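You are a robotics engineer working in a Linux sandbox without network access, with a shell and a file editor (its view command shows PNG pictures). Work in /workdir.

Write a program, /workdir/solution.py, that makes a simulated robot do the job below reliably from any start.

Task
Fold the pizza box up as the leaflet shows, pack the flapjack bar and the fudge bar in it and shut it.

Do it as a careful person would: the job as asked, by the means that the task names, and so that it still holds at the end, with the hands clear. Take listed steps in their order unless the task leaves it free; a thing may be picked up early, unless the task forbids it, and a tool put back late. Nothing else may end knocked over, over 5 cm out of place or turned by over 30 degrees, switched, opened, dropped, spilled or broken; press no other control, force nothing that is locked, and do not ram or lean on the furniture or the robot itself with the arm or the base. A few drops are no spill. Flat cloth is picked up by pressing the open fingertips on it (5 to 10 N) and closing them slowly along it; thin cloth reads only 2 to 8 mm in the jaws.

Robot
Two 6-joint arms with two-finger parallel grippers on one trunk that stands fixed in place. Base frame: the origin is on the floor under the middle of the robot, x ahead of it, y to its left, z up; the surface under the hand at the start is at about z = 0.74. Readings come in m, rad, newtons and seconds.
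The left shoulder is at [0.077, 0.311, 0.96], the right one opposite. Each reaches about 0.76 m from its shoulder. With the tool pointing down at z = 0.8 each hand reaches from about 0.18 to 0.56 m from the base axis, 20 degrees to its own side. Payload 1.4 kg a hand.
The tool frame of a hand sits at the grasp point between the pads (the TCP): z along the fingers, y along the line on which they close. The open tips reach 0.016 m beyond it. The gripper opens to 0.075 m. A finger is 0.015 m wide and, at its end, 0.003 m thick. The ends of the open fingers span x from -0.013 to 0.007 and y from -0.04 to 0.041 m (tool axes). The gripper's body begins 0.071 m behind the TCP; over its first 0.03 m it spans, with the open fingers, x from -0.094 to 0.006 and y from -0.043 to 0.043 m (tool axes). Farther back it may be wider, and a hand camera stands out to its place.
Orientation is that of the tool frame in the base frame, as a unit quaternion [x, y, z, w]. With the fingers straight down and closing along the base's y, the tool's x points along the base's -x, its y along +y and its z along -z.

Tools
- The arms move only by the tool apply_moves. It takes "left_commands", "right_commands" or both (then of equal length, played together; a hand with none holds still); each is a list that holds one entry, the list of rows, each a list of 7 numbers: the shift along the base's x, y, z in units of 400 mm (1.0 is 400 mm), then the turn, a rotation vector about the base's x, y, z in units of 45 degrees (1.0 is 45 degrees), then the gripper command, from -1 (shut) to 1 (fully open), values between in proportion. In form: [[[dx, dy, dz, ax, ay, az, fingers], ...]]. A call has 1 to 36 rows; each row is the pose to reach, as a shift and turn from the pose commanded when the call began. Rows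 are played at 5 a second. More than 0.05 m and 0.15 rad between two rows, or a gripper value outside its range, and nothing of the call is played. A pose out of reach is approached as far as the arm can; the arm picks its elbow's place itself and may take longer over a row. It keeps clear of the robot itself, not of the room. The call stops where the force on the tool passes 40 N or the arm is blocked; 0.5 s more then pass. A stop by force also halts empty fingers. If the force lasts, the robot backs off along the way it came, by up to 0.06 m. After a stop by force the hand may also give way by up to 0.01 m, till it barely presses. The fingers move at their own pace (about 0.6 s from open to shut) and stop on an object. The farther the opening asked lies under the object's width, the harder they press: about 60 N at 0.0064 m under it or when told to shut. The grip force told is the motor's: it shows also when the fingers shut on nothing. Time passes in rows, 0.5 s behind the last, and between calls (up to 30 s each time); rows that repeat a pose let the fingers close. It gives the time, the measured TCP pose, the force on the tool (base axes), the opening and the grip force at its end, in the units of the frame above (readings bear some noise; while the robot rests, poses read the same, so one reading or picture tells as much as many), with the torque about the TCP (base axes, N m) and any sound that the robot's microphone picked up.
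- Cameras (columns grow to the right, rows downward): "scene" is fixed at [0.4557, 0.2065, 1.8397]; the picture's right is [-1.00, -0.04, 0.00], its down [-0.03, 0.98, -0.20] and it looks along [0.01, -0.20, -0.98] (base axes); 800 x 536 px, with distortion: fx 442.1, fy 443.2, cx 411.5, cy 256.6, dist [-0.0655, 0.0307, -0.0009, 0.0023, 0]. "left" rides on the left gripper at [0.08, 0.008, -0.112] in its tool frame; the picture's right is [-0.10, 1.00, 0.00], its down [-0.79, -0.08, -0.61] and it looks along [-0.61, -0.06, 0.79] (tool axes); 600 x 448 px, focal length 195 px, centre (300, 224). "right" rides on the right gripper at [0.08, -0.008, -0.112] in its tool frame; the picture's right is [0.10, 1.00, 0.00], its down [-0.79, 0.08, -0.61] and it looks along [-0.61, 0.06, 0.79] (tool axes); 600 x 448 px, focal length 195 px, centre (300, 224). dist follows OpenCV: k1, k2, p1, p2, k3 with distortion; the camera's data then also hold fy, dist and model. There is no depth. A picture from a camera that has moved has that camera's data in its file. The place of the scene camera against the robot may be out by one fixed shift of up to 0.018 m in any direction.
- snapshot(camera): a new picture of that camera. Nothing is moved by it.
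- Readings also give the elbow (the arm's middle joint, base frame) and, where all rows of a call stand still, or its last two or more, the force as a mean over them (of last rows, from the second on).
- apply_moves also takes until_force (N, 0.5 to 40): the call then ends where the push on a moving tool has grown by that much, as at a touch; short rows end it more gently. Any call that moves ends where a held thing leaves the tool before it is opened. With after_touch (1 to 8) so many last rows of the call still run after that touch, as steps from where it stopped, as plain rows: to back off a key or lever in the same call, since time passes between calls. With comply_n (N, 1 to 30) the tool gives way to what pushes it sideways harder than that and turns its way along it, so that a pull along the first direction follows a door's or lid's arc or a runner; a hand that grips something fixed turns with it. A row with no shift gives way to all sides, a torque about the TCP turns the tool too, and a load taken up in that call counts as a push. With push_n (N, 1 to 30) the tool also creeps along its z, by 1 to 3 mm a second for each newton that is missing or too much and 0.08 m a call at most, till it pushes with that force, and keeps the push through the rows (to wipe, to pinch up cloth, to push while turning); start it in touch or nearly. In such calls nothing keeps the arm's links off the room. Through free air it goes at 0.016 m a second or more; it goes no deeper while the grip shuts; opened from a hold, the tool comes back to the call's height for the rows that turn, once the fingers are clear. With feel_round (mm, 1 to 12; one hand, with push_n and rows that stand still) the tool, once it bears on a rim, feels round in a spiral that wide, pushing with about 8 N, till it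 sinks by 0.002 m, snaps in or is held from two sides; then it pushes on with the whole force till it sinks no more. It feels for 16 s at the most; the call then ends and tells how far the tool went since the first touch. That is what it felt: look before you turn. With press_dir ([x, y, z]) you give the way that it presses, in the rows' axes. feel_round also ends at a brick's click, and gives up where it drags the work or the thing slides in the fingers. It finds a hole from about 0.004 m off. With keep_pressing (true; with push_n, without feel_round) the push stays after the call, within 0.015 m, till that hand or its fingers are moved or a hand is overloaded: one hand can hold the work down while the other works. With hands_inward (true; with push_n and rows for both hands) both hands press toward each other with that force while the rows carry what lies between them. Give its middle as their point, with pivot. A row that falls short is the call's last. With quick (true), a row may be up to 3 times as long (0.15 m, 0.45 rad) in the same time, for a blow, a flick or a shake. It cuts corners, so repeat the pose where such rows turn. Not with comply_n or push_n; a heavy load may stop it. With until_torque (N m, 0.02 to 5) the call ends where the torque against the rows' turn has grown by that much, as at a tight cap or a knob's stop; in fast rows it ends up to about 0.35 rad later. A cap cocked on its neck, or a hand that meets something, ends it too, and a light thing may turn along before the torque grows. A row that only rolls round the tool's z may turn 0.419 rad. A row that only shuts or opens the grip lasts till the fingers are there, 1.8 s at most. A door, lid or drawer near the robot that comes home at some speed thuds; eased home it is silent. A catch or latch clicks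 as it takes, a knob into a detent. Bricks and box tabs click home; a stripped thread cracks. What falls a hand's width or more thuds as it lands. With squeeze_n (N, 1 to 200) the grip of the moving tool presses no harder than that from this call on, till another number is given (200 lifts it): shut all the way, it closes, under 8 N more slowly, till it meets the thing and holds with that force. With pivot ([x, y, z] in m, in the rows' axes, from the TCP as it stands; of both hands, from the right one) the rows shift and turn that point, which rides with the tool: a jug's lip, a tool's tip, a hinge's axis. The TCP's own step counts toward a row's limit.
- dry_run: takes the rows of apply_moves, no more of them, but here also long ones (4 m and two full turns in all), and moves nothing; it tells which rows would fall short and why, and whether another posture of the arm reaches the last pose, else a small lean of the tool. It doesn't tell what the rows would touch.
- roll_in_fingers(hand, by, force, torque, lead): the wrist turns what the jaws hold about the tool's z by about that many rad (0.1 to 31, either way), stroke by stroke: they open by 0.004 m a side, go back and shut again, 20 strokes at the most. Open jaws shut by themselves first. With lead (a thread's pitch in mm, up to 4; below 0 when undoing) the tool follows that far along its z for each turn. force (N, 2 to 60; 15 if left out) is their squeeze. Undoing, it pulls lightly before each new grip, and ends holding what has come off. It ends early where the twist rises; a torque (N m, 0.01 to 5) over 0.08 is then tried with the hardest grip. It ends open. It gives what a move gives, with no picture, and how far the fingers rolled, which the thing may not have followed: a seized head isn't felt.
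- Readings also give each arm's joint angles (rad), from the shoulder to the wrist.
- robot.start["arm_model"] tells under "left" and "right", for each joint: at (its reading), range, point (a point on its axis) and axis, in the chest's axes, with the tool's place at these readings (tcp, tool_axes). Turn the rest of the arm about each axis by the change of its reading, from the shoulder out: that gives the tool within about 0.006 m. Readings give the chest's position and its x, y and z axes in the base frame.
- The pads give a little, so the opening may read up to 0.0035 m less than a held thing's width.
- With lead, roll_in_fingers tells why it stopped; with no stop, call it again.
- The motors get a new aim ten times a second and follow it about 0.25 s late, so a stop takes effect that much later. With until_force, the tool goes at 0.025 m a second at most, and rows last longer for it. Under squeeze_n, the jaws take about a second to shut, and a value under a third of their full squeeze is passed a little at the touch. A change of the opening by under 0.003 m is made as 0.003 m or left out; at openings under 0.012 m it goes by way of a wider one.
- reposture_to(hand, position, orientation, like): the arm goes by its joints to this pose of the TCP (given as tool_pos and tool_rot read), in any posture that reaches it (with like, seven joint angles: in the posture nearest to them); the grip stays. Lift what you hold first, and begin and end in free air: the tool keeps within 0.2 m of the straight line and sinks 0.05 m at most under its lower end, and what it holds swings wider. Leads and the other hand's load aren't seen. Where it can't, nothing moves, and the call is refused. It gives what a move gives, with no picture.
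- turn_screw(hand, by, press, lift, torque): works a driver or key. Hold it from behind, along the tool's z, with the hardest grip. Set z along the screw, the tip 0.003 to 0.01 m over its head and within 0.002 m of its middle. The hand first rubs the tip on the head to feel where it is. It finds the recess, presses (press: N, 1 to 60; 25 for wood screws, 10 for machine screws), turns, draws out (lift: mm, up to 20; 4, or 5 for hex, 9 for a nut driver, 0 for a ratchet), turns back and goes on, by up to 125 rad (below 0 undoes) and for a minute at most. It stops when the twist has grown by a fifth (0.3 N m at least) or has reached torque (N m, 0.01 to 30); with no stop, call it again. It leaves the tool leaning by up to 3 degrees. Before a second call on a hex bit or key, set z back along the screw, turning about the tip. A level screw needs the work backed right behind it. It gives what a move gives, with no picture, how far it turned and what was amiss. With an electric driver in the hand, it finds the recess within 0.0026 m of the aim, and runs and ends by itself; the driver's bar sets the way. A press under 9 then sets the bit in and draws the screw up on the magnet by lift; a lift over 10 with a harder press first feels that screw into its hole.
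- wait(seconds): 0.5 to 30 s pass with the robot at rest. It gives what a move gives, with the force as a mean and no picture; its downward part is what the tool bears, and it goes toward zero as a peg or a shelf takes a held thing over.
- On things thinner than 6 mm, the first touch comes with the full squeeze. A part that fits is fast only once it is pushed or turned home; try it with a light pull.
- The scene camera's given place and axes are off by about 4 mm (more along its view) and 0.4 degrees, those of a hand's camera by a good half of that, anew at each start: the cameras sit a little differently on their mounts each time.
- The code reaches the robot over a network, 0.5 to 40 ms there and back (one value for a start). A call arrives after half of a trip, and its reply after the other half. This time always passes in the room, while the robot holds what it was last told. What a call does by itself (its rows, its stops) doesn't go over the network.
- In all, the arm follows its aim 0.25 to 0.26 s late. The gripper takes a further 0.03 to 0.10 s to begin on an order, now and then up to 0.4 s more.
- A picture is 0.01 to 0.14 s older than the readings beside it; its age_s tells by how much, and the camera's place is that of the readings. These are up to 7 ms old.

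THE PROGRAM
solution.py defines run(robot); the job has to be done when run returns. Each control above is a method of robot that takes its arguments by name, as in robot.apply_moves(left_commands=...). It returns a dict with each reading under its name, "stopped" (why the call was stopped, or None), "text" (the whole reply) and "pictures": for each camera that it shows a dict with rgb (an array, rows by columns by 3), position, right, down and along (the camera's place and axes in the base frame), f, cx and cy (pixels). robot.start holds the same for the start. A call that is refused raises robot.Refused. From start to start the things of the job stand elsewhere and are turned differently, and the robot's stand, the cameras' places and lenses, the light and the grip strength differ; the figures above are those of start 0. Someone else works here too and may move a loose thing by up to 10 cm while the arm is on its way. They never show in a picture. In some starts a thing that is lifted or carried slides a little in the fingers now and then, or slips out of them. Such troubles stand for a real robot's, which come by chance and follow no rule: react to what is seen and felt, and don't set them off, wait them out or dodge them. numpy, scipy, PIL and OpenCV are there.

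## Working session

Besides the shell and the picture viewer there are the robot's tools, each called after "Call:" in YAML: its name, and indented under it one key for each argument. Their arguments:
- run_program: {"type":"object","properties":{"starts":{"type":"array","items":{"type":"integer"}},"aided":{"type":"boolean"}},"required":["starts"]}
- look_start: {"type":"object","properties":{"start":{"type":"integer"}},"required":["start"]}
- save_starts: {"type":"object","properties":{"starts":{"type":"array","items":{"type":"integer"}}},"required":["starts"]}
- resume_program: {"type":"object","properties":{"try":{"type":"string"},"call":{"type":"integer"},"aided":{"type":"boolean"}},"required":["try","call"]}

Start 0 reads:
time_s: 0.0
left_tool_pos: [0.3369, 0.5106, 0.9521]
left_tool_rot: [-0.003, 1.0, 0.007, 0.001]
left_force: [-0.6, 0.0, -0.6]
left_ft_torque: [0.0, 0.02, 0.02]
left_width: 0.075
left_finger_force: 0.0
left_joint angles: [-0.576, 0.428, 0.0, 1.414, 1.292, 1.581, -0.571]
left_elbow: [0.1691, 0.3711, 1.2002]
right_tool_pos: [0.3108, -0.1183, 0.9519]
right_tool_rot: [-0.002, 1.0, 0.007, 0.0]
right_force: [-0.4, -0.5, -0.8]
right_ft_torque: [0.0, -0.03, -0.03]
right_width: 0.075
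right_finger_force: 0.0
right_joint angles: [0.546, 0.281, 0.0, 1.614, 1.239, 1.56, 0.545]
right_elbow: [0.1398, -0.2511, 1.214]
chest position: [0.0, 0.0, 0.9599]
chest axes: [[1.0, 0.0, 0.0], [0.0, 1.0, 0.0], [0.0, 0.0, 1.0]]
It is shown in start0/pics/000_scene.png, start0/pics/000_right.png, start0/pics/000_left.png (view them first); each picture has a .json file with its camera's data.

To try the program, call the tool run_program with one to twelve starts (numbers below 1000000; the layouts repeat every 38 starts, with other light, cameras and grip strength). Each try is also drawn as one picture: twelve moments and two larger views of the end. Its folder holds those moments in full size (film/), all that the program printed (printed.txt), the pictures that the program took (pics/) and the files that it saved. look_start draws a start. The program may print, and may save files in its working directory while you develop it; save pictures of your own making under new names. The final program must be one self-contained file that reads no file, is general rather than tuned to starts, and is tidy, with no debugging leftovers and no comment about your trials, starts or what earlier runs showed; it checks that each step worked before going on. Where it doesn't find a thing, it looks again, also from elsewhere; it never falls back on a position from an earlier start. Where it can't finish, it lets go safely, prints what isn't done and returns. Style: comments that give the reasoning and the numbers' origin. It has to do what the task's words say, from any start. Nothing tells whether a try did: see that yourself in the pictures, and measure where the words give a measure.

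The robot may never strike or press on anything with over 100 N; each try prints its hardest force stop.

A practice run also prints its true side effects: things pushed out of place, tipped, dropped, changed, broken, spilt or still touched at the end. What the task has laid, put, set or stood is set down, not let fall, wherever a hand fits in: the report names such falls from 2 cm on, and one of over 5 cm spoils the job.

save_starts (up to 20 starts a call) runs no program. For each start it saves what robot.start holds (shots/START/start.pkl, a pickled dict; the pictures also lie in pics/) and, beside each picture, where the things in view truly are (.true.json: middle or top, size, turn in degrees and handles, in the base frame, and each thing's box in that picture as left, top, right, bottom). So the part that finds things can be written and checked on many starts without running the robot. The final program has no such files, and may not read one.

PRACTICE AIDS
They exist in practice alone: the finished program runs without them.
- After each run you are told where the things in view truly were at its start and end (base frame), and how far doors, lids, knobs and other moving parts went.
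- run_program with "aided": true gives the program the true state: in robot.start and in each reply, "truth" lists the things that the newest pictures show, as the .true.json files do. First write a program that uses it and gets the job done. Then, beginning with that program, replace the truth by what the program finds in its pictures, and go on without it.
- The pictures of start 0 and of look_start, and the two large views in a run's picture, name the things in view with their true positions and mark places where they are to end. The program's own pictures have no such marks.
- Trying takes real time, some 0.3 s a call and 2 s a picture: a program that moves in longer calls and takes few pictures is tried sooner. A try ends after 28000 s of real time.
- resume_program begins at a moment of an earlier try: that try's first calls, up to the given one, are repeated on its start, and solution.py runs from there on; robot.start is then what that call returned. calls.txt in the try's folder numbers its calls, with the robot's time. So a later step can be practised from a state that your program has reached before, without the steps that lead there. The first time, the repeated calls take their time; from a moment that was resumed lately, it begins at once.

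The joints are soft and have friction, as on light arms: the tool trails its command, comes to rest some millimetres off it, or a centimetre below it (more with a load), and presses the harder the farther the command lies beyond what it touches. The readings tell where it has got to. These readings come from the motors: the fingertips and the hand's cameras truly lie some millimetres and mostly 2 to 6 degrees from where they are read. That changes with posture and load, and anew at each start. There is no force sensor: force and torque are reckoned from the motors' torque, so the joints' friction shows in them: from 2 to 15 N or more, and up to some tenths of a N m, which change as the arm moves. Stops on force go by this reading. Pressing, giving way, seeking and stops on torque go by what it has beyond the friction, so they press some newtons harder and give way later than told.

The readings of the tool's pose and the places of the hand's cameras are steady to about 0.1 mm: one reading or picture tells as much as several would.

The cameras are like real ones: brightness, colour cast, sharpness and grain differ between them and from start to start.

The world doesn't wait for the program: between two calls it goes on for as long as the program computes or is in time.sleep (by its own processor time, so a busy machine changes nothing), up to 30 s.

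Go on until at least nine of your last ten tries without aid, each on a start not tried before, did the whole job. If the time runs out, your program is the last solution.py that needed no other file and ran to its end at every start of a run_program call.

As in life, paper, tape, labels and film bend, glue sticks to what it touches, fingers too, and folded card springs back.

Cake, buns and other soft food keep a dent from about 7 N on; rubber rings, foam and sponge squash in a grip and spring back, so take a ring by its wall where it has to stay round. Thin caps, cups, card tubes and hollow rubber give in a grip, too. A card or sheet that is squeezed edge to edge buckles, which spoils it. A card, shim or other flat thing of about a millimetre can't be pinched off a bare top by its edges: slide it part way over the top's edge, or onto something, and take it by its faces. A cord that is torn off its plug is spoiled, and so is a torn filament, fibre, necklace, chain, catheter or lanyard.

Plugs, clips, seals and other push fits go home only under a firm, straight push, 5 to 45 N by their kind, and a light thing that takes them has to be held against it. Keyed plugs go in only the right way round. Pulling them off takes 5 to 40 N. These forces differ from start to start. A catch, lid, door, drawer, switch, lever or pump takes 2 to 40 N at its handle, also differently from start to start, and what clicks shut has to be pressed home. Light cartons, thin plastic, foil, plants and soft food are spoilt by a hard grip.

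```bash
cd /workdir; ls -laR . | head -50; cat start0/pics/*.json; nproc; free -g; python3 -c "import cv2, scipy, numpy; print(cv2.__version__, scipy.__version__, numpy.__version__)"; pip list 2>/dev/null
```

```text
.:
total 16
drwxr-xr-x  4 agent agent 4096 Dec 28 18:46 .
drwxr-xr-x 22 root  root  4096 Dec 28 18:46 ..
drwxr-xr-x  2 agent agent 4096 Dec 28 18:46 pics
drwxr-xr-x  3 agent agent 4096 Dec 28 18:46 start0

./pics:
total 8
drwxr-xr-x 2 agent agent 4096 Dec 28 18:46 .
drwxr-xr-x 4 agent agent 4096 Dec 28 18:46 ..

./start0:
total 12
drwxr-xr-x 3 agent agent 4096 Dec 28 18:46 .
drwxr-xr-x 4 agent agent 4096 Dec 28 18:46 ..
drwxr-xr-x 2 agent agent 4096 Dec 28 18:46 pics

./start0/pics:
total 1412
drwxr-xr-x 2 agent agent   4096 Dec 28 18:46 .
drwxr-xr-x 3 agent agent   4096 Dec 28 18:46 ..
-rw-r--r-- 1 agent agent    198 Jan  1  1970 000_left.json
-rw-r--r-- 1 agent agent 374490 Jan  1  1970 000_left.png
-rw-r--r-- 1 agent agent    199 Jan  1  1970 000_right.json
-rw-r--r-- 1 agent agent 449253 Jan  1  1970 000_right.png
-rw-r--r-- 1 agent agent    274 Jan  1  1970 000_scene.json
-rw-r--r-- 1 agent agent 596502 Jan  1  1970 000_scene.png
{"position": [0.258, 0.5165, 1.0632], "right": [0.0921, 0.9956, 0.0138], "down": [0.7852, -0.0811, 0.6139], "along": [0.6124, -0.0457, -0.7893], "f": 195.0, "cx": 300.0, "cy": 224.0, "age_s": 0.016}{"position": [0.2315, -0.1275, 1.0641], "right": [-0.1006, 0.9949, 0.0126], "down": [0.7855, 0.0716, 0.6148], "along": [0.6107, 0.0717, -0.7886], "f": 195.0, "cx": 300.0, "cy": 224.0, "age_s": 0.025}{"position": [0.4557, 0.2065, 1.8397], "right": [-0.9994, -0.0353, 0.0], "down": [-0.0346, 0.9794, -0.1991], "along": [0.007, -0.199, -0.98], "f": 442.1, "cx": 411.5, "cy": 256.6, "fy": 443.2, "dist": [-0.0655, 0.0307, -0.0009, 0.0023, 0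], "model": "radial", "age_s": 0.091}2
               total        used        free      shared  buff/cache   available
Mem:               3           0           3           0           0           3
Swap:              0           0           0
4.12.0 1.16.1 2.3.5
```

View /workdir/start0/pics/000_scene.png

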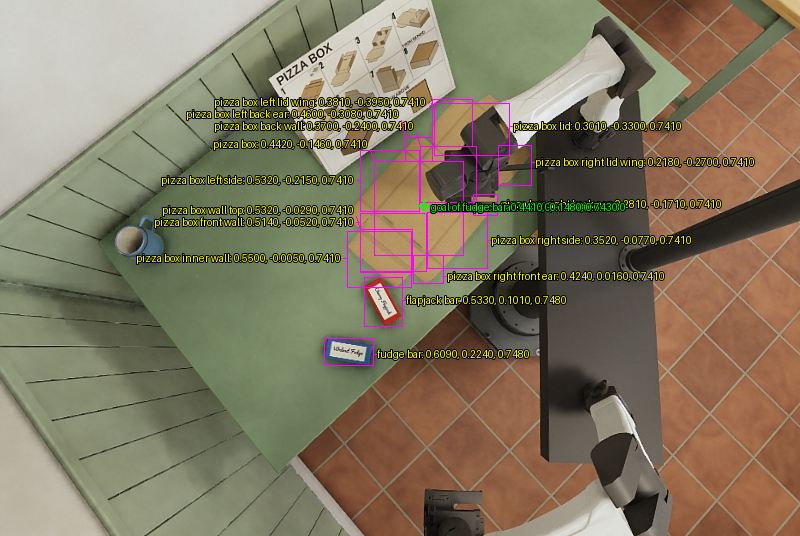

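View /workdir/start0/pics/000_right.png

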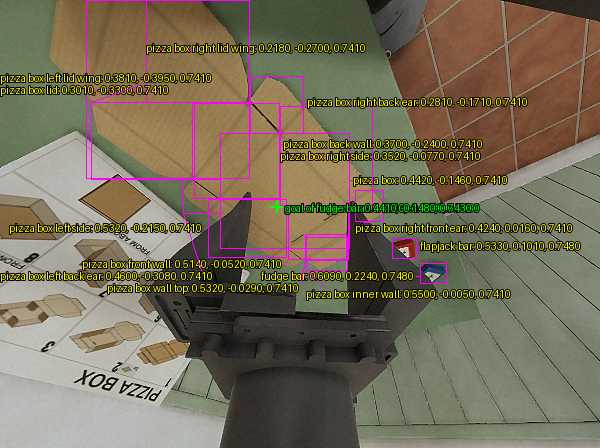

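View /workdir/start0/pics/000_left.png

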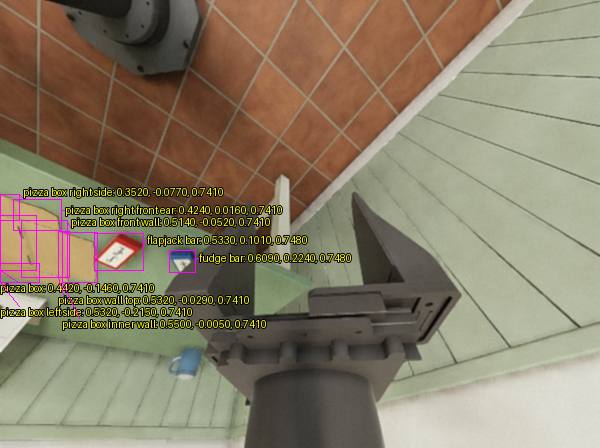

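Call:
save_starts:
  starts: [0,1,2,3,4,5,6,7,8,9,10,11,12,13,14,15,16,17,18,19]

```text
shots/0: start.pkl, pics/000_scene.true.json, pics/000_right.true.json, pics/000_left.true.json
shots/1: start.pkl, pics/000_scene.true.json, pics/000_right.true.json, pics/000_left.true.json
shots/2: start.pkl, pics/000_scene.true.json, pics/000_right.true.json, pics/000_left.true.json
shots/3: start.pkl, pics/000_scene.true.json, pics/000_right.true.json, pics/000_left.true.json
shots/4: start.pkl, pics/000_scene.true.json, pics/000_right.true.json, pics/000_left.true.json
shots/5: start.pkl, pics/000_scene.true.json, pics/000_right.true.json, pics/000_left.true.json
shots/6: start.pkl, pics/000_scene.true.json, pics/000_right.true.json, pics/000_left.true.json
start 7: the simulator could not run this start; take another
shots/8: start.pkl, pics/000_scene.true.json, pics/000_right.true.json, pics/000_left.true.json
shots/9: start.pkl, pics/000_scene.true.json, pics/000_right.true.json, pics/000_left.true.json
shots/10: start.pkl, pics/000_scene.true.json, pics/000_right.true.json, pics/000_left.true.json
shots/11: start.pkl, pics/000_scene.true.json, pics/000_right.true.json, pics/000_left.true.json
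shots/12: start.pkl, pics/000_scene.true.json, pics/000_right.true.json, pics/000_left.true.json
shots/13: start.pkl, pics/000_scene.true.json, pics/000_right.true.json, pics/000_left.true.json
shots/14: start.pkl, pics/000_scene.true.json, pics/000_right.true.json, pics/000_left.true.json
shots/15: start.pkl, pics/000_scene.true.json, pics/000_right.true.json, pics/000_left.true.json
shots/16: start.pkl, pics/000_scene.true.json, pics/000_right.true.json, pics/000_left.true.json
shots/17: start.pkl, pics/000_scene.true.json, pics/000_right.true.json, pics/000_left.true.json
shots/18: start.pkl, pics/000_scene.true.json, pics/000_right.true.json, pics/000_left.true.json
shots/19: start.pkl, pics/000_scene.true.json, pics/000_right.true.json, pics/000_left.true.json
```

```bash
cd /workdir; ls shots/0 shots/0/pics; python3 -c "
import json,pickle
d=json.load(open('shots/0/pics/000_scene.true.json'))
print(json.dumps(d,indent=0).replace('\n',' '))
s=pickle.load(open('shots/0/start.pkl','rb'))
for k,v in s.items():
    if k!='pictures': print(k,v)
"
```

```text
shots/0:
pics
start.pkl

shots/0/pics:
000_left.json
000_left.png
000_left.true.json
000_right.json
000_right.png
000_right.true.json
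000_scene.json
000_scene.png
000_scene.true.json
{ "time_s": 0.0, "things": [ { "name": "pizza box", "centre": [ 0.442, -0.146, 0.741 ], "size": [ 0.173, 0.183, 0.003 ], "yaw": 143.0, "tilt": 0, "foot_top_z": [ 0.74, 0.743 ], "box": [ 374, 161, 463, 255 ] }, { "name": "flapjack bar", "centre": [ 0.533, 0.101, 0.748 ], "size": [ 0.11, 0.048, 0.017 ], "yaw": 121.0, "tilt": 0, "foot_top_z": [ 0.74, 0.757 ], "box": [ 364, 277, 402, 326 ] }, { "name": "pizza box inside", "top": [ 0.441, -0.148, 0.743 ], "size": [ 0.146, 0.146 ], "yaw": 143.0 }, { "name": "fudge bar", "centre": [ 0.609, 0.224, 0.748 ], "size": [ 0.11, 0.048, 0.017 ], "yaw": 173.0, "tilt": 0, "foot_top_z": [ 0.74, 0.757 ], "box": [ 324, 338, 373, 365 ] }, { "name": "pizza box right side", "centre": [ 0.352, -0.077, 0.741 ], "moves": "turns", "axis": [ 0.61, 0.79, 0.0 ], "pivot": [ 0.373, -0.094, 0.741 ], "now": 0.0, "shut_open": [ 90.0, 0.0 ], "box": [ 427, 212, 487, 268 ] }, { "name": "pizza box right back ear", "centre": [ 0.281, -0.171, 0.741 ], "handles": [ [ 0.27, -0.191, 0.741 ] ], "moves": "turns", "axis": [ -0.79, 0.61, 0.0 ], "pivot": [ 0.298, -0.147, 0.741 ], "now": 0.0, "shut_open": [ 90.0, 0.0 ], "box": [ 473, 194, 497, 215 ] }, { "name": "pizza box back wall", "centre": [ 0.37, -0.24, 0.741 ], "moves": "turns", "axis": [ -0.79, 0.61, 0.0 ], "pivot": [ 0.386, -0.219, 0.741 ], "now": -0.0, "shut_open": [ 90.0, 0.0 ], "box": [ 420, 146, 476, 202 ] }, { "name": "pizza box right front ear", "centre": [ 0.424, 0.016, 0.741 ], "handles": [ [ 0.441, 0.031, 0.741 ] ], "moves": "turns", "axis": [ 0.79, -0.61, 0.0 ], "pivot": [ 0.405, -0.007, 0.741 ], "now": -0.0, "shut_open": [ 90.0, 0.0 ], "box": [ 413, 255, 443, 283 ] }, { "name": "pizza box right lid wing", "centre": [ 0.218, -0.27, 0.741 ], "handles": [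 [ 0.197, -0.27, 0.741 ] ], "moves": "turns", "axis": [ 0.61, 0.79, 0.0 ], "pivot": [ 0.236, -0.28, 0.741 ], "now": 0.0, "shut_open": [ 90.0, 0.0 ], "box": [ 498, 145, 531, 185 ] }, { "name": "pizza box lid", "centre": [ 0.301, -0.33, 0.741 ], "moves": "turns", "axis": [ -0.79, 0.61, 0.0 ], "pivot": [ 0.354, -0.261, 0.741 ], "now": 0.0, "shut_open": [ 90.0, 0.0 ], "box": [ 434, 103, 509, 155 ] }, { "name": "pizza box front wall", "centre": [ 0.514, -0.052, 0.741 ], "moves": "turns", "axis": [ 0.79, -0.61, 0.0 ], "pivot": [ 0.498, -0.073, 0.741 ], "now": -0.0, "shut_open": [ 90.0, 0.0 ], "box": [ 360, 213, 426, 271 ] }, { "name": "pizza box wall top", "centre": [ 0.532, -0.029, 0.741 ], "moves": "turns", "axis": [ 0.79, -0.61, 0.0 ], "pivot": [ 0.53, -0.031, 0.741 ], "now": -0.0, "shut_open": [ 90.0, 0.0 ], "box": [ 360, 229, 412, 272 ] }, { "name": "pizza box left back ear", "centre": [ 0.46, -0.308, 0.741 ], "handles": [ [ 0.438, -0.32, 0.741 ] ], "moves": "turns", "axis": [ -0.79, 0.61, 0.0 ], "pivot": [ 0.479, -0.285, 0.741 ], "now": 0.0, "shut_open": [ 90.0, 0.0 ], "box": [ 405, 137, 432, 161 ] }, { "name": "pizza box left side", "centre": [ 0.532, -0.215, 0.741 ], "moves": "turns", "axis": [ -0.61, -0.79, 0.0 ], "pivot": [ 0.511, -0.199, 0.741 ], "now": 0.0, "shut_open": [ 90.0, 0.0 ], "box": [ 360, 150, 419, 211 ] }, { "name": "pizza box inner wall", "centre": [ 0.55, -0.005, 0.741 ], "handles": [ [ 0.561, 0.009, 0.741 ] ], "moves": "turns", "axis": [ 0.79, -0.61, 0.0 ], "pivot": [ 0.534, -0.026, 0.741 ], "now": -0.0, "shut_open": [ 90.0, 0.0 ], "box": [ 347, 231, 411, 287 ] }, { "name": "pizza box left lid wing", "centre": [ 0.381, -0.395, 0.741 ], "handles": [ [ 0.386, -0.415, 0.741 ] ], "moves": "turns", "axis": [ -0.61, -0.79, 0.0 ], "pivot": [ 0.366, -0.38, 0.741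 ], "now": 0.0, "shut_open": [ 90.0, 0.0 ], "box": [ 432, 99, 472, 146 ] } ] }
stopped None
text time_s: 0.0
left_tool_pos: [0.3369, 0.5106, 0.9521]
left_tool_rot: [-0.003, 1.0, 0.007, 0.001]
left_force: [-0.6, 0.0, -0.6]
left_ft_torque: [0.0, 0.02, 0.02]
left_width: 0.075
left_finger_force: 0.0
left_joint angles: [-0.576, 0.428, 0.0, 1.414, 1.292, 1.581, -0.571]
left_elbow: [0.1691, 0.3711, 1.2002]
right_tool_pos: [0.3108, -0.1183, 0.9519]
right_tool_rot: [-0.002, 1.0, 0.007, 0.0]
right_force: [-0.4, -0.5, -0.8]
right_ft_torque: [0.0, -0.03, -0.03]
right_width: 0.075
right_finger_force: 0.0
right_joint angles: [0.546, 0.281, 0.0, 1.614, 1.239, 1.56, 0.545]
right_elbow: [0.1398, -0.2511, 1.214]
chest position: [0.0, 0.0, 0.9599]
chest axes: [[1.0, 0.0, 0.0], [0.0, 1.0, 0.0], [0.0, 0.0, 1.0]]
time_s 0.0
left_tool_pos [0.3369, 0.5106, 0.9521]
left_tool_rot [-0.003, 1.0, 0.007, 0.001]
left_force [-0.6, 0.0, -0.6]
left_ft_torque [0.0, 0.02, 0.02]
left_width 0.075
left_finger_force 0.0
left_joint angles [-0.576, 0.428, 0.0, 1.414, 1.292, 1.581, -0.571]
left_elbow [0.1691, 0.3711, 1.2002]
right_tool_pos [0.3108, -0.1183, 0.9519]
right_tool_rot [-0.002, 1.0, 0.007, 0.0]
right_force [-0.4, -0.5, -0.8]
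right_ft_torque [0.0, -0.03, -0.03]
right_width 0.075
right_finger_force 0.0
right_joint angles [0.546, 0.281, 0.0, 1.614, 1.239, 1.56, 0.545]
right_elbow [0.1398, -0.2511, 1.214]
chest position [0.0, 0.0, 0.9599]
chest axes [[1.0, 0.0, 0.0], [0.0, 1.0, 0.0], [0.0, 0.0, 1.0]]
arm_model {'left': {'at': [-0.57648, 0.42778, 0.0, 1.41354, 1.29067, 1.58144, -0.57125], 'range': [[-2.58309, 3.01942], [-1.53589, 2.05949], [0.0, 0.0], [0.03491, 3.05433], [-1.53589, 1.53589], [0.03491, 3.10669], [-2.05949, 2.05949]], 'point': [[0.06, 0.3, -0.0409], [0.0768, 0.3109, 0.0], [0.0768, 0.3109, 0.0], [0.1686, 0.3706, 0.2402], [0.38, 0.508, 0.2326], [0.4137, 0.53, 0.1589], [0.3806, 0.5089, 0.1233]], 'axis': [[0.0, 0.0, -1.0], [-0.5451, 0.8384, 0.0], [0.0, 0.0, 0.0], [-0.5451, 0.8384, 0.0], [-0.5451, 0.8384, 0.0], [0.8383, 0.5451, 0.0095], [-0.0022, -0.0141, 0.9999]], 'slides': [False, False, False, False, False, False, False], 'tcp': [0.3369, 0.5105, -0.0078], 'tool_axes': [[-1.0, -0.0053, -0.0023], [-0.0053, 0.9999, 0.0141], [0.0022, 0.0141, -0.9999]]}, 'right': {'at': [0.54664, 0.28135, 0.0, 1.61443, 1.23831, 1.55998, 0.54367], 'range': [[-2.58309, 3.01942], [-1.53589, 2.05949], [0.0, 0.0], [0.03491, 3.05433], [-1.53589, 1.53589], [0.03491, 3.10669], [-2.05949, 2.05949]], 'point': [[0.06, -0.3, -0.0409], [0.0771, -0.2896, 0.0], [0.0771, -0.2896, 0.0], [0.1397, -0.2515, 0.2536], [0.3544, -0.1208, 0.2322], [0.3886, -0.1001, 0.1585], [0.3549, -0.1201, 0.1229]], 'axis': [[0.0, 0.0, 1.0], [-0.5198, 0.8543, 0.0], [0.0, 0.0, 0.0], [-0.5198, 0.8543, 0.0], [-0.5198, 0.8543, 0.0], [-0.8543, -0.5198, -0.0074], [0.0007, 0.0131, -0.9999]], 'slides': [False, False, False, False, False, False, False], 'tcp': [0.311, -0.1185, -0.0081], 'tool_axes': [[-1.0, -0.0029, -0.0007], [-0.0029, 0.9999, 0.0131],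 [0.0007, 0.0131, -0.9999]]}}
```

Call:
save_starts:
  starts: [20,21,22,23,24,25,26,27,28,29,30,31,32,33,34,35,36,37]

```text
shots/20: start.pkl, pics/000_scene.true.json, pics/000_right.true.json, pics/000_left.true.json
shots/21: start.pkl, pics/000_scene.true.json, pics/000_right.true.json, pics/000_left.true.json
shots/22: start.pkl, pics/000_scene.true.json, pics/000_right.true.json, pics/000_left.true.json
shots/23: start.pkl, pics/000_scene.true.json, pics/000_right.true.json, pics/000_left.true.json
shots/24: start.pkl, pics/000_scene.true.json, pics/000_right.true.json, pics/000_left.true.json
shots/25: start.pkl, pics/000_scene.true.json, pics/000_right.true.json, pics/000_left.true.json
shots/26: start.pkl, pics/000_scene.true.json, pics/000_right.true.json, pics/000_left.true.json
shots/27: start.pkl, pics/000_scene.true.json, pics/000_right.true.json, pics/000_left.true.json
shots/28: start.pkl, pics/000_scene.true.json, pics/000_right.true.json, pics/000_left.true.json
shots/29: start.pkl, pics/000_scene.true.json, pics/000_right.true.json, pics/000_left.true.json
shots/30: start.pkl, pics/000_scene.true.json, pics/000_right.true.json, pics/000_left.true.json
shots/31: start.pkl, pics/000_scene.true.json, pics/000_right.true.json, pics/000_left.true.json
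shots/32: start.pkl, pics/000_scene.true.json, pics/000_right.true.json, pics/000_left.true.json
shots/33: start.pkl, pics/000_scene.true.json, pics/000_right.true.json, pics/000_left.true.json
shots/34: start.pkl, pics/000_scene.true.json, pics/000_right.true.json, pics/000_left.true.json
shots/35: start.pkl, pics/000_scene.true.json, pics/000_right.true.json, pics/000_left.true.json
shots/36: start.pkl, pics/000_scene.true.json, pics/000_right.true.json, pics/000_left.true.json
shots/37: start.pkl, pics/000_scene.true.json, pics/000_right.true.json, pics/000_left.true.json
```

```bash
cd /workdir; mkdir -p dev view; cat > dev/mont.py <<'E'
import pickle,cv2,numpy as np,os,sys
ss=[int(x) for x in sorted(os.listdir('shots'),key=int)]
for g in range(0,len(ss),12):
    ims=[]
    for s in ss[g:g+12]:
        st=pickle.load(open(f'shots/{s}/start.pkl','rb'))
        im=st['pictures']['scene']['rgb'][:,:,::-1].copy()
        im=cv2.resize(im,(600,402),interpolation=cv2.INTER_AREA)
        cv2.putText(im,str(s),(5,25),0,0.9,(0,0,255),2)
        ims.append(im)
    while len(ims)%3: ims.append(np.zeros_like(ims[0]))
    cv2.imwrite(f'view/m{g//12}.jpg',np.vstack([np.hstack(ims[i:i+3]) for i in range(0,len(ims),3)]))
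import json
for s in ss:
    st=pickle.load(open(f'shots/{s}/start.pkl','rb'))
    d=json.load(open(f'shots/{s}/pics/000_scene.true.json'))['things']
    T={t['name']:t for t in d}
    b=T.get('pizza box')
    print(s,b and (b['centre'],b['size'],b['yaw']),T.get('pizza box inside',{}).get('size'),[(t['name'],t['centre'],t['size'],t['yaw']) for t in d if not t['name'].startswith('pizza box')],st['pictures']['scene']['position'], st['pictures']['scene']['rgb'].shape)
E
python3 dev/mont.py
```

```text
0 ([0.442, -0.146, 0.741], [0.173, 0.183, 0.003], 143.0) [0.146, 0.146] [('flapjack bar', [0.533, 0.101, 0.748], [0.11, 0.048, 0.017], 121.0), ('fudge bar', [0.609, 0.224, 0.748], [0.11, 0.048, 0.017], 173.0)] [0.4557 0.2065 1.8397] (536, 800, 3)
1 ([0.388, -0.151, 0.741], [0.173, 0.183, 0.003], 156.0) [0.146, 0.146] [('flapjack bar', [0.337, 0.07, 0.748], [0.11, 0.048, 0.017], -144.0), ('fudge bar', [0.563, 0.134, 0.748], [0.11, 0.048, 0.017], 123.0)] [ 0.097  -0.3706  2.18  ] (536, 800, 3)
2 ([0.393, -0.017, 0.741], [0.173, 0.183, 0.003], 131.0) [0.146, 0.146] [('flapjack bar', [0.594, 0.215, 0.748], [0.11, 0.048, 0.017], -124.0), ('fudge bar', [0.683, 0.07, 0.748], [0.11, 0.048, 0.017], 73.0)] [0.2817 0.1492 1.8712] (536, 800, 3)
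3 ([0.504, -0.237, 0.741], [0.173, 0.183, 0.003], 149.0) [0.146, 0.146] [('flapjack bar', [0.592, 0.11, 0.748], [0.11, 0.048, 0.017], -95.0), ('fudge bar', [0.674, 0.019, 0.748], [0.11, 0.048, 0.017], -139.0)] [0.3497 0.2049 1.8171] (536, 800, 3)
4 ([0.464, -0.081, 0.741], [0.173, 0.183, 0.003], 112.0) [0.146, 0.146] [('flapjack bar', [0.65, 0.298, 0.748], [0.11, 0.048, 0.017], -121.0), ('fudge bar', [0.669, 0.141, 0.748], [0.11, 0.048, 0.017], -150.0), ('leaflet', [0.64, -0.336, 0.873], [0.42, 0.193, 0.265], -138.0), ('damson jam jar', [0.357, -0.838, 0.787], [0.068, 0.068, 0.095], -121.0), ('lemon curd jar', [0.279, -0.887, 0.787], [0.068, 0.068, 0.095], -155.0)] [0.1959 0.2597 1.8763] (536, 800, 3)
5 ([0.483, -0.13, 0.741], [0.173, 0.183, 0.003], 142.0) [0.146, 0.146] [('flapjack bar', [0.45, 0.16, 0.748], [0.11, 0.048, 0.017], -120.0), ('fudge bar', [0.621, 0.15, 0.748], [0.11, 0.048, 0.017], 104.0)] [0.1502 0.2281 1.8547] (536, 800, 3)
6 ([0.507, -0.208, 0.741], [0.173, 0.183, 0.003], -151.0) [0.146, 0.146] [('flapjack bar', [0.42, 0.098, 0.748], [0.11, 0.048, 0.017], 2.0), ('fudge bar', [0.494, 0.229, 0.748], [0.11, 0.048, 0.017], -23.0)] [0.1531 0.0791 1.8166] (536, 800, 3)
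8 ([0.397, -0.204, 0.741], [0.173, 0.183, 0.003], 140.0) [0.146, 0.146] [('flapjack bar', [0.618, -0.024, 0.748], [0.11, 0.048, 0.017], 30.0), ('fudge bar', [0.673, 0.123, 0.748], [0.11, 0.048, 0.017], -129.0)] [0.3401 0.2075 1.801 ] (536, 800, 3)
9 ([0.403, -0.129, 0.741], [0.173, 0.183, 0.003], 116.0) [0.146, 0.146] [('flapjack bar', [0.57, 0.179, 0.748], [0.11, 0.048, 0.017], 94.0), ('fudge bar', [0.67, 0.077, 0.748], [0.11, 0.048, 0.017], 99.0)] [0.2538 0.0471 1.8943] (536, 800, 3)
10 ([0.351, -0.053, 0.741], [0.173, 0.183, 0.003], 160.0) [0.146, 0.146] [('flapjack bar', [0.584, 0.187, 0.748], [0.11, 0.048, 0.017], -2.0), ('fudge bar', [0.717, 0.048, 0.748], [0.11, 0.048, 0.017], -7.0)] [0.1693 0.3338 2.1463] (536, 800, 3)
11 ([0.389, -0.167, 0.741], [0.173, 0.183, 0.003], 130.0) [0.146, 0.146] [('flapjack bar', [0.502, 0.139, 0.748], [0.11, 0.048, 0.017], -36.0), ('fudge bar', [0.599, 0.002, 0.748], [0.11, 0.048, 0.017], -126.0)] [0.577  0.5342 1.6289] (536, 800, 3)
12 ([0.374, -0.202, 0.741], [0.173, 0.183, 0.003], 137.0) [0.146, 0.146] [('flapjack bar', [0.54, -0.028, 0.748], [0.11, 0.048, 0.017], 136.0), ('fudge bar', [0.672, -0.162, 0.748], [0.11, 0.048, 0.017], -21.0), ('leaflet', [0.532, -0.54, 0.873], [0.42, 0.193, 0.265], -122.0)] [ 0.1427 -0.1093  1.7341] (536, 800, 3)
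13 ([0.351, -0.205, 0.741], [0.173, 0.183, 0.003], 141.0) [0.146, 0.146] [('flapjack bar', [0.459, 0.143, 0.748], [0.11, 0.048, 0.017], -34.0), ('fudge bar', [0.693, 0.01, 0.748], [0.11, 0.048, 0.017], -80.0), ('leaflet', [0.517, -0.389, 0.873], [0.42, 0.193, 0.265], -132.0)] [0.0967 0.2102 1.7974] (536, 800, 3)
14 ([0.317, -0.191, 0.741], [0.173, 0.183, 0.003], -160.0) [0.146, 0.146] [('flapjack bar', [0.477, 0.087, 0.748], [0.11, 0.048, 0.017], -7.0), ('fudge bar', [0.516, 0.217, 0.748], [0.11, 0.048, 0.017], 120.0)] [-0.1018  0.3975  1.6888] (536, 800, 3)
15 ([0.424, -0.205, 0.741], [0.173, 0.183, 0.003], 98.0) [0.146, 0.146] [('flapjack bar', [0.591, 0.108, 0.748], [0.11, 0.048, 0.017], -151.0), ('fudge bar', [0.47, 0.036, 0.748], [0.11, 0.048, 0.017], -6.0)] [ 0.335  -0.0288  1.9003] (536, 800, 3)
16 ([0.387, -0.144, 0.741], [0.173, 0.183, 0.003], 158.0) [0.146, 0.146] [('flapjack bar', [0.295, 0.195, 0.748], [0.11, 0.048, 0.017], 30.0), ('fudge bar', [0.592, 0.143, 0.748], [0.11, 0.048, 0.017], 103.0)] [ 0.0521 -0.1661  2.1522] (536, 800, 3)
17 ([0.506, -0.183, 0.741], [0.173, 0.183, 0.003], 166.0) [0.146, 0.146] [('flapjack bar', [0.348, 0.101, 0.748], [0.11, 0.048, 0.017], -95.0), ('fudge bar', [0.582, 0.195, 0.748], [0.11, 0.048, 0.017], 95.0)] [0.2417 0.0293 1.8597] (536, 800, 3)
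18 ([0.367, -0.144, 0.741], [0.173, 0.183, 0.003], 110.0) [0.146, 0.146] [('flapjack bar', [0.492, 0.161, 0.748], [0.11, 0.048, 0.017], -122.0), ('fudge bar', [0.583, 0.069, 0.748], [0.11, 0.048, 0.017], -179.0)] [0.3153 0.2482 1.7955] (536, 800, 3)
19 ([0.361, -0.073, 0.741], [0.173, 0.183, 0.003], 127.0) [0.146, 0.146] [('flapjack bar', [0.603, 0.25, 0.748], [0.11, 0.048, 0.017], -25.0), ('fudge bar', [0.697, 0.121, 0.748], [0.11, 0.048, 0.017], 144.0)] [0.6974 0.738  1.4107] (536, 800, 3)
20 ([0.354, -0.17, 0.741], [0.173, 0.183, 0.003], 173.0) [0.146, 0.146] [('flapjack bar', [0.369, 0.093, 0.748], [0.11, 0.048, 0.017], 178.0), ('fudge bar', [0.511, 0.202, 0.748], [0.11, 0.048, 0.017], 54.0)] [ 0.132  -0.0873  1.8788] (536, 800, 3)
21 ([0.404, -0.072, 0.741], [0.173, 0.183, 0.003], 124.0) [0.146, 0.146] [('flapjack bar', [0.61, 0.226, 0.748], [0.11, 0.048, 0.017], -43.0), ('fudge bar', [0.703, 0.018, 0.748], [0.11, 0.048, 0.017], -155.0)] [0.0038 0.355  2.0879] (536, 800, 3)
22 ([0.326, -0.121, 0.741], [0.173, 0.183, 0.003], 136.0) [0.146, 0.146] [('flapjack bar', [0.581, -0.079, 0.748], [0.11, 0.048, 0.017], 174.0), ('fudge bar', [0.506, 0.096, 0.748], [0.11, 0.048, 0.017], -142.0), ('leaflet', [0.489, -0.43, 0.873], [0.42, 0.193, 0.265], -138.0)] [0.1457 0.3144 1.7859] (536, 800, 3)
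23 ([0.352, -0.19, 0.741], [0.173, 0.183, 0.003], 118.0) [0.146, 0.146] [('flapjack bar', [0.534, 0.136, 0.748], [0.11, 0.048, 0.017], -25.0), ('fudge bar', [0.595, -0.025, 0.748], [0.11, 0.048, 0.017], 1.0), ('leaflet', [0.619, -0.365, 0.873], [0.42, 0.193, 0.265], -129.0)] [0.5648 0.5388 1.6249] (536, 800, 3)
24 ([0.28, -0.162, 0.741], [0.173, 0.183, 0.003], 105.0) [0.146, 0.146] [('flapjack bar', [0.496, 0.137, 0.748], [0.11, 0.048, 0.017], 18.0), ('fudge bar', [0.64, -0.006, 0.748], [0.11, 0.048, 0.017], -104.0)] [0.4599 0.222  1.8461] (536, 800, 3)
25 ([0.379, -0.199, 0.741], [0.173, 0.183, 0.003], 129.0) [0.146, 0.146] [('flapjack bar', [0.485, 0.147, 0.748], [0.11, 0.048, 0.017], 31.0), ('fudge bar', [0.565, 0.117, 0.748], [0.11, 0.048, 0.017], -134.0)] [0.3817 0.4279 2.104 ] (536, 800, 3)
26 ([0.404, -0.175, 0.741], [0.173, 0.183, 0.003], 175.0) [0.146, 0.146] [('flapjack bar', [0.431, 0.183, 0.748], [0.11, 0.048, 0.017], 121.0), ('fudge bar', [0.575, 0.191, 0.748], [0.11, 0.048, 0.017], 79.0)] [ 0.2113 -0.1313  1.8727] (536, 800, 3)
27 ([0.403, -0.056, 0.741], [0.173, 0.183, 0.003], 145.0) [0.146, 0.146] [('flapjack bar', [0.604, 0.123, 0.748], [0.11, 0.048, 0.017], 158.0), ('fudge bar', [0.723, 0.187, 0.748], [0.11, 0.048, 0.017], 107.0)] [0.5194 0.4985 1.5947] (536, 800, 3)
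28 ([0.397, -0.239, 0.741], [0.173, 0.183, 0.003], 145.0) [0.146, 0.146] [('flapjack bar', [0.535, 0.074, 0.748], [0.11, 0.048, 0.017], 81.0), ('fudge bar', [0.677, -0.158, 0.748], [0.11, 0.048, 0.017], 107.0)] [0.3121 0.0446 1.8529] (536, 800, 3)
29 ([0.406, -0.162, 0.741], [0.173, 0.183, 0.003], 153.0) [0.146, 0.146] [('flapjack bar', [0.417, 0.118, 0.748], [0.11, 0.048, 0.017], -122.0), ('fudge bar', [0.642, 0.001, 0.748], [0.11, 0.048, 0.017], -149.0), ('leaflet', [0.538, -0.464, 0.873], [0.42, 0.193, 0.265], -132.0)] [0.2292 0.6943 1.9474] (536, 800, 3)
30 ([0.334, -0.205, 0.741], [0.173, 0.183, 0.003], 115.0) [0.146, 0.146] [('flapjack bar', [0.423, 0.124, 0.748], [0.11, 0.048, 0.017], 145.0), ('fudge bar', [0.568, 0.081, 0.748], [0.11, 0.048, 0.017], 155.0), ('leaflet', [0.446, -0.456, 0.873], [0.42, 0.193, 0.265], -141.0)] [0.382  0.7448 1.9752] (536, 800, 3)
31 ([0.436, -0.156, 0.741], [0.173, 0.183, 0.003], 109.0) [0.146, 0.146] [('flapjack bar', [0.579, 0.079, 0.748], [0.11, 0.048, 0.017], -151.0), ('fudge bar', [0.662, -0.033, 0.748], [0.11, 0.048, 0.017], -43.0)] [0.2528 0.1019 1.8536] (536, 800, 3)
32 ([0.399, -0.108, 0.741], [0.173, 0.183, 0.003], 104.0) [0.146, 0.146] [('flapjack bar', [0.511, 0.172, 0.748], [0.11, 0.048, 0.017], 45.0), ('fudge bar', [0.67, 0.117, 0.748], [0.11, 0.048, 0.017], -12.0)] [0.2038 0.2271 1.8533] (536, 800, 3)
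33 ([0.396, -0.158, 0.741], [0.173, 0.183, 0.003], 116.0) [0.146, 0.146] [('flapjack bar', [0.558, 0.104, 0.748], [0.11, 0.048, 0.017], -144.0), ('fudge bar', [0.66, 0.07, 0.748], [0.11, 0.048, 0.017], -165.0), ('leaflet', [0.642, -0.299, 0.873], [0.42, 0.193, 0.265], -138.0)] [0.1365 0.387  2.0936] (536, 800, 3)
34 ([0.268, -0.172, 0.741], [0.173, 0.183, 0.003], 151.0) [0.146, 0.146] [('flapjack bar', [0.586, 0.119, 0.748], [0.11, 0.048, 0.017], -119.0), ('fudge bar', [0.607, -0.099, 0.748], [0.11, 0.048, 0.017], 18.0), ('leaflet', [0.574, -0.401, 0.873], [0.42, 0.193, 0.265], -133.0)] [0.4668 0.6307 1.5599] (536, 800, 3)
35 ([0.505, -0.211, 0.741], [0.173, 0.183, 0.003], 168.0) [0.146, 0.146] [('flapjack bar', [0.442, 0.086, 0.748], [0.11, 0.048, 0.017], -58.0), ('fudge bar', [0.543, 0.187, 0.748], [0.11, 0.048, 0.017], -178.0)] [ 0.2794 -0.3647  1.8324] (536, 800, 3)
36 ([0.255, -0.121, 0.741], [0.173, 0.183, 0.003], 132.0) [0.146, 0.146] [('flapjack bar', [0.485, 0.116, 0.748], [0.11, 0.048, 0.017], -30.0), ('fudge bar', [0.537, -0.071, 0.748], [0.11, 0.048, 0.017], 82.0), ('leaflet', [0.52, -0.393, 0.873], [0.42, 0.193, 0.265], -145.0)] [ 0.0318 -0.0129  1.4754] (536, 800, 3)
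37 ([0.47, -0.183, 0.741], [0.173, 0.183, 0.003], 143.0) [0.146, 0.146] [('flapjack bar', [0.44, 0.118, 0.748], [0.11, 0.048, 0.017], -70.0), ('fudge bar', [0.584, 0.145, 0.748], [0.11, 0.048, 0.017], 30.0)] [ 0.2692 -0.1335  1.8029] (536, 800, 3)
```

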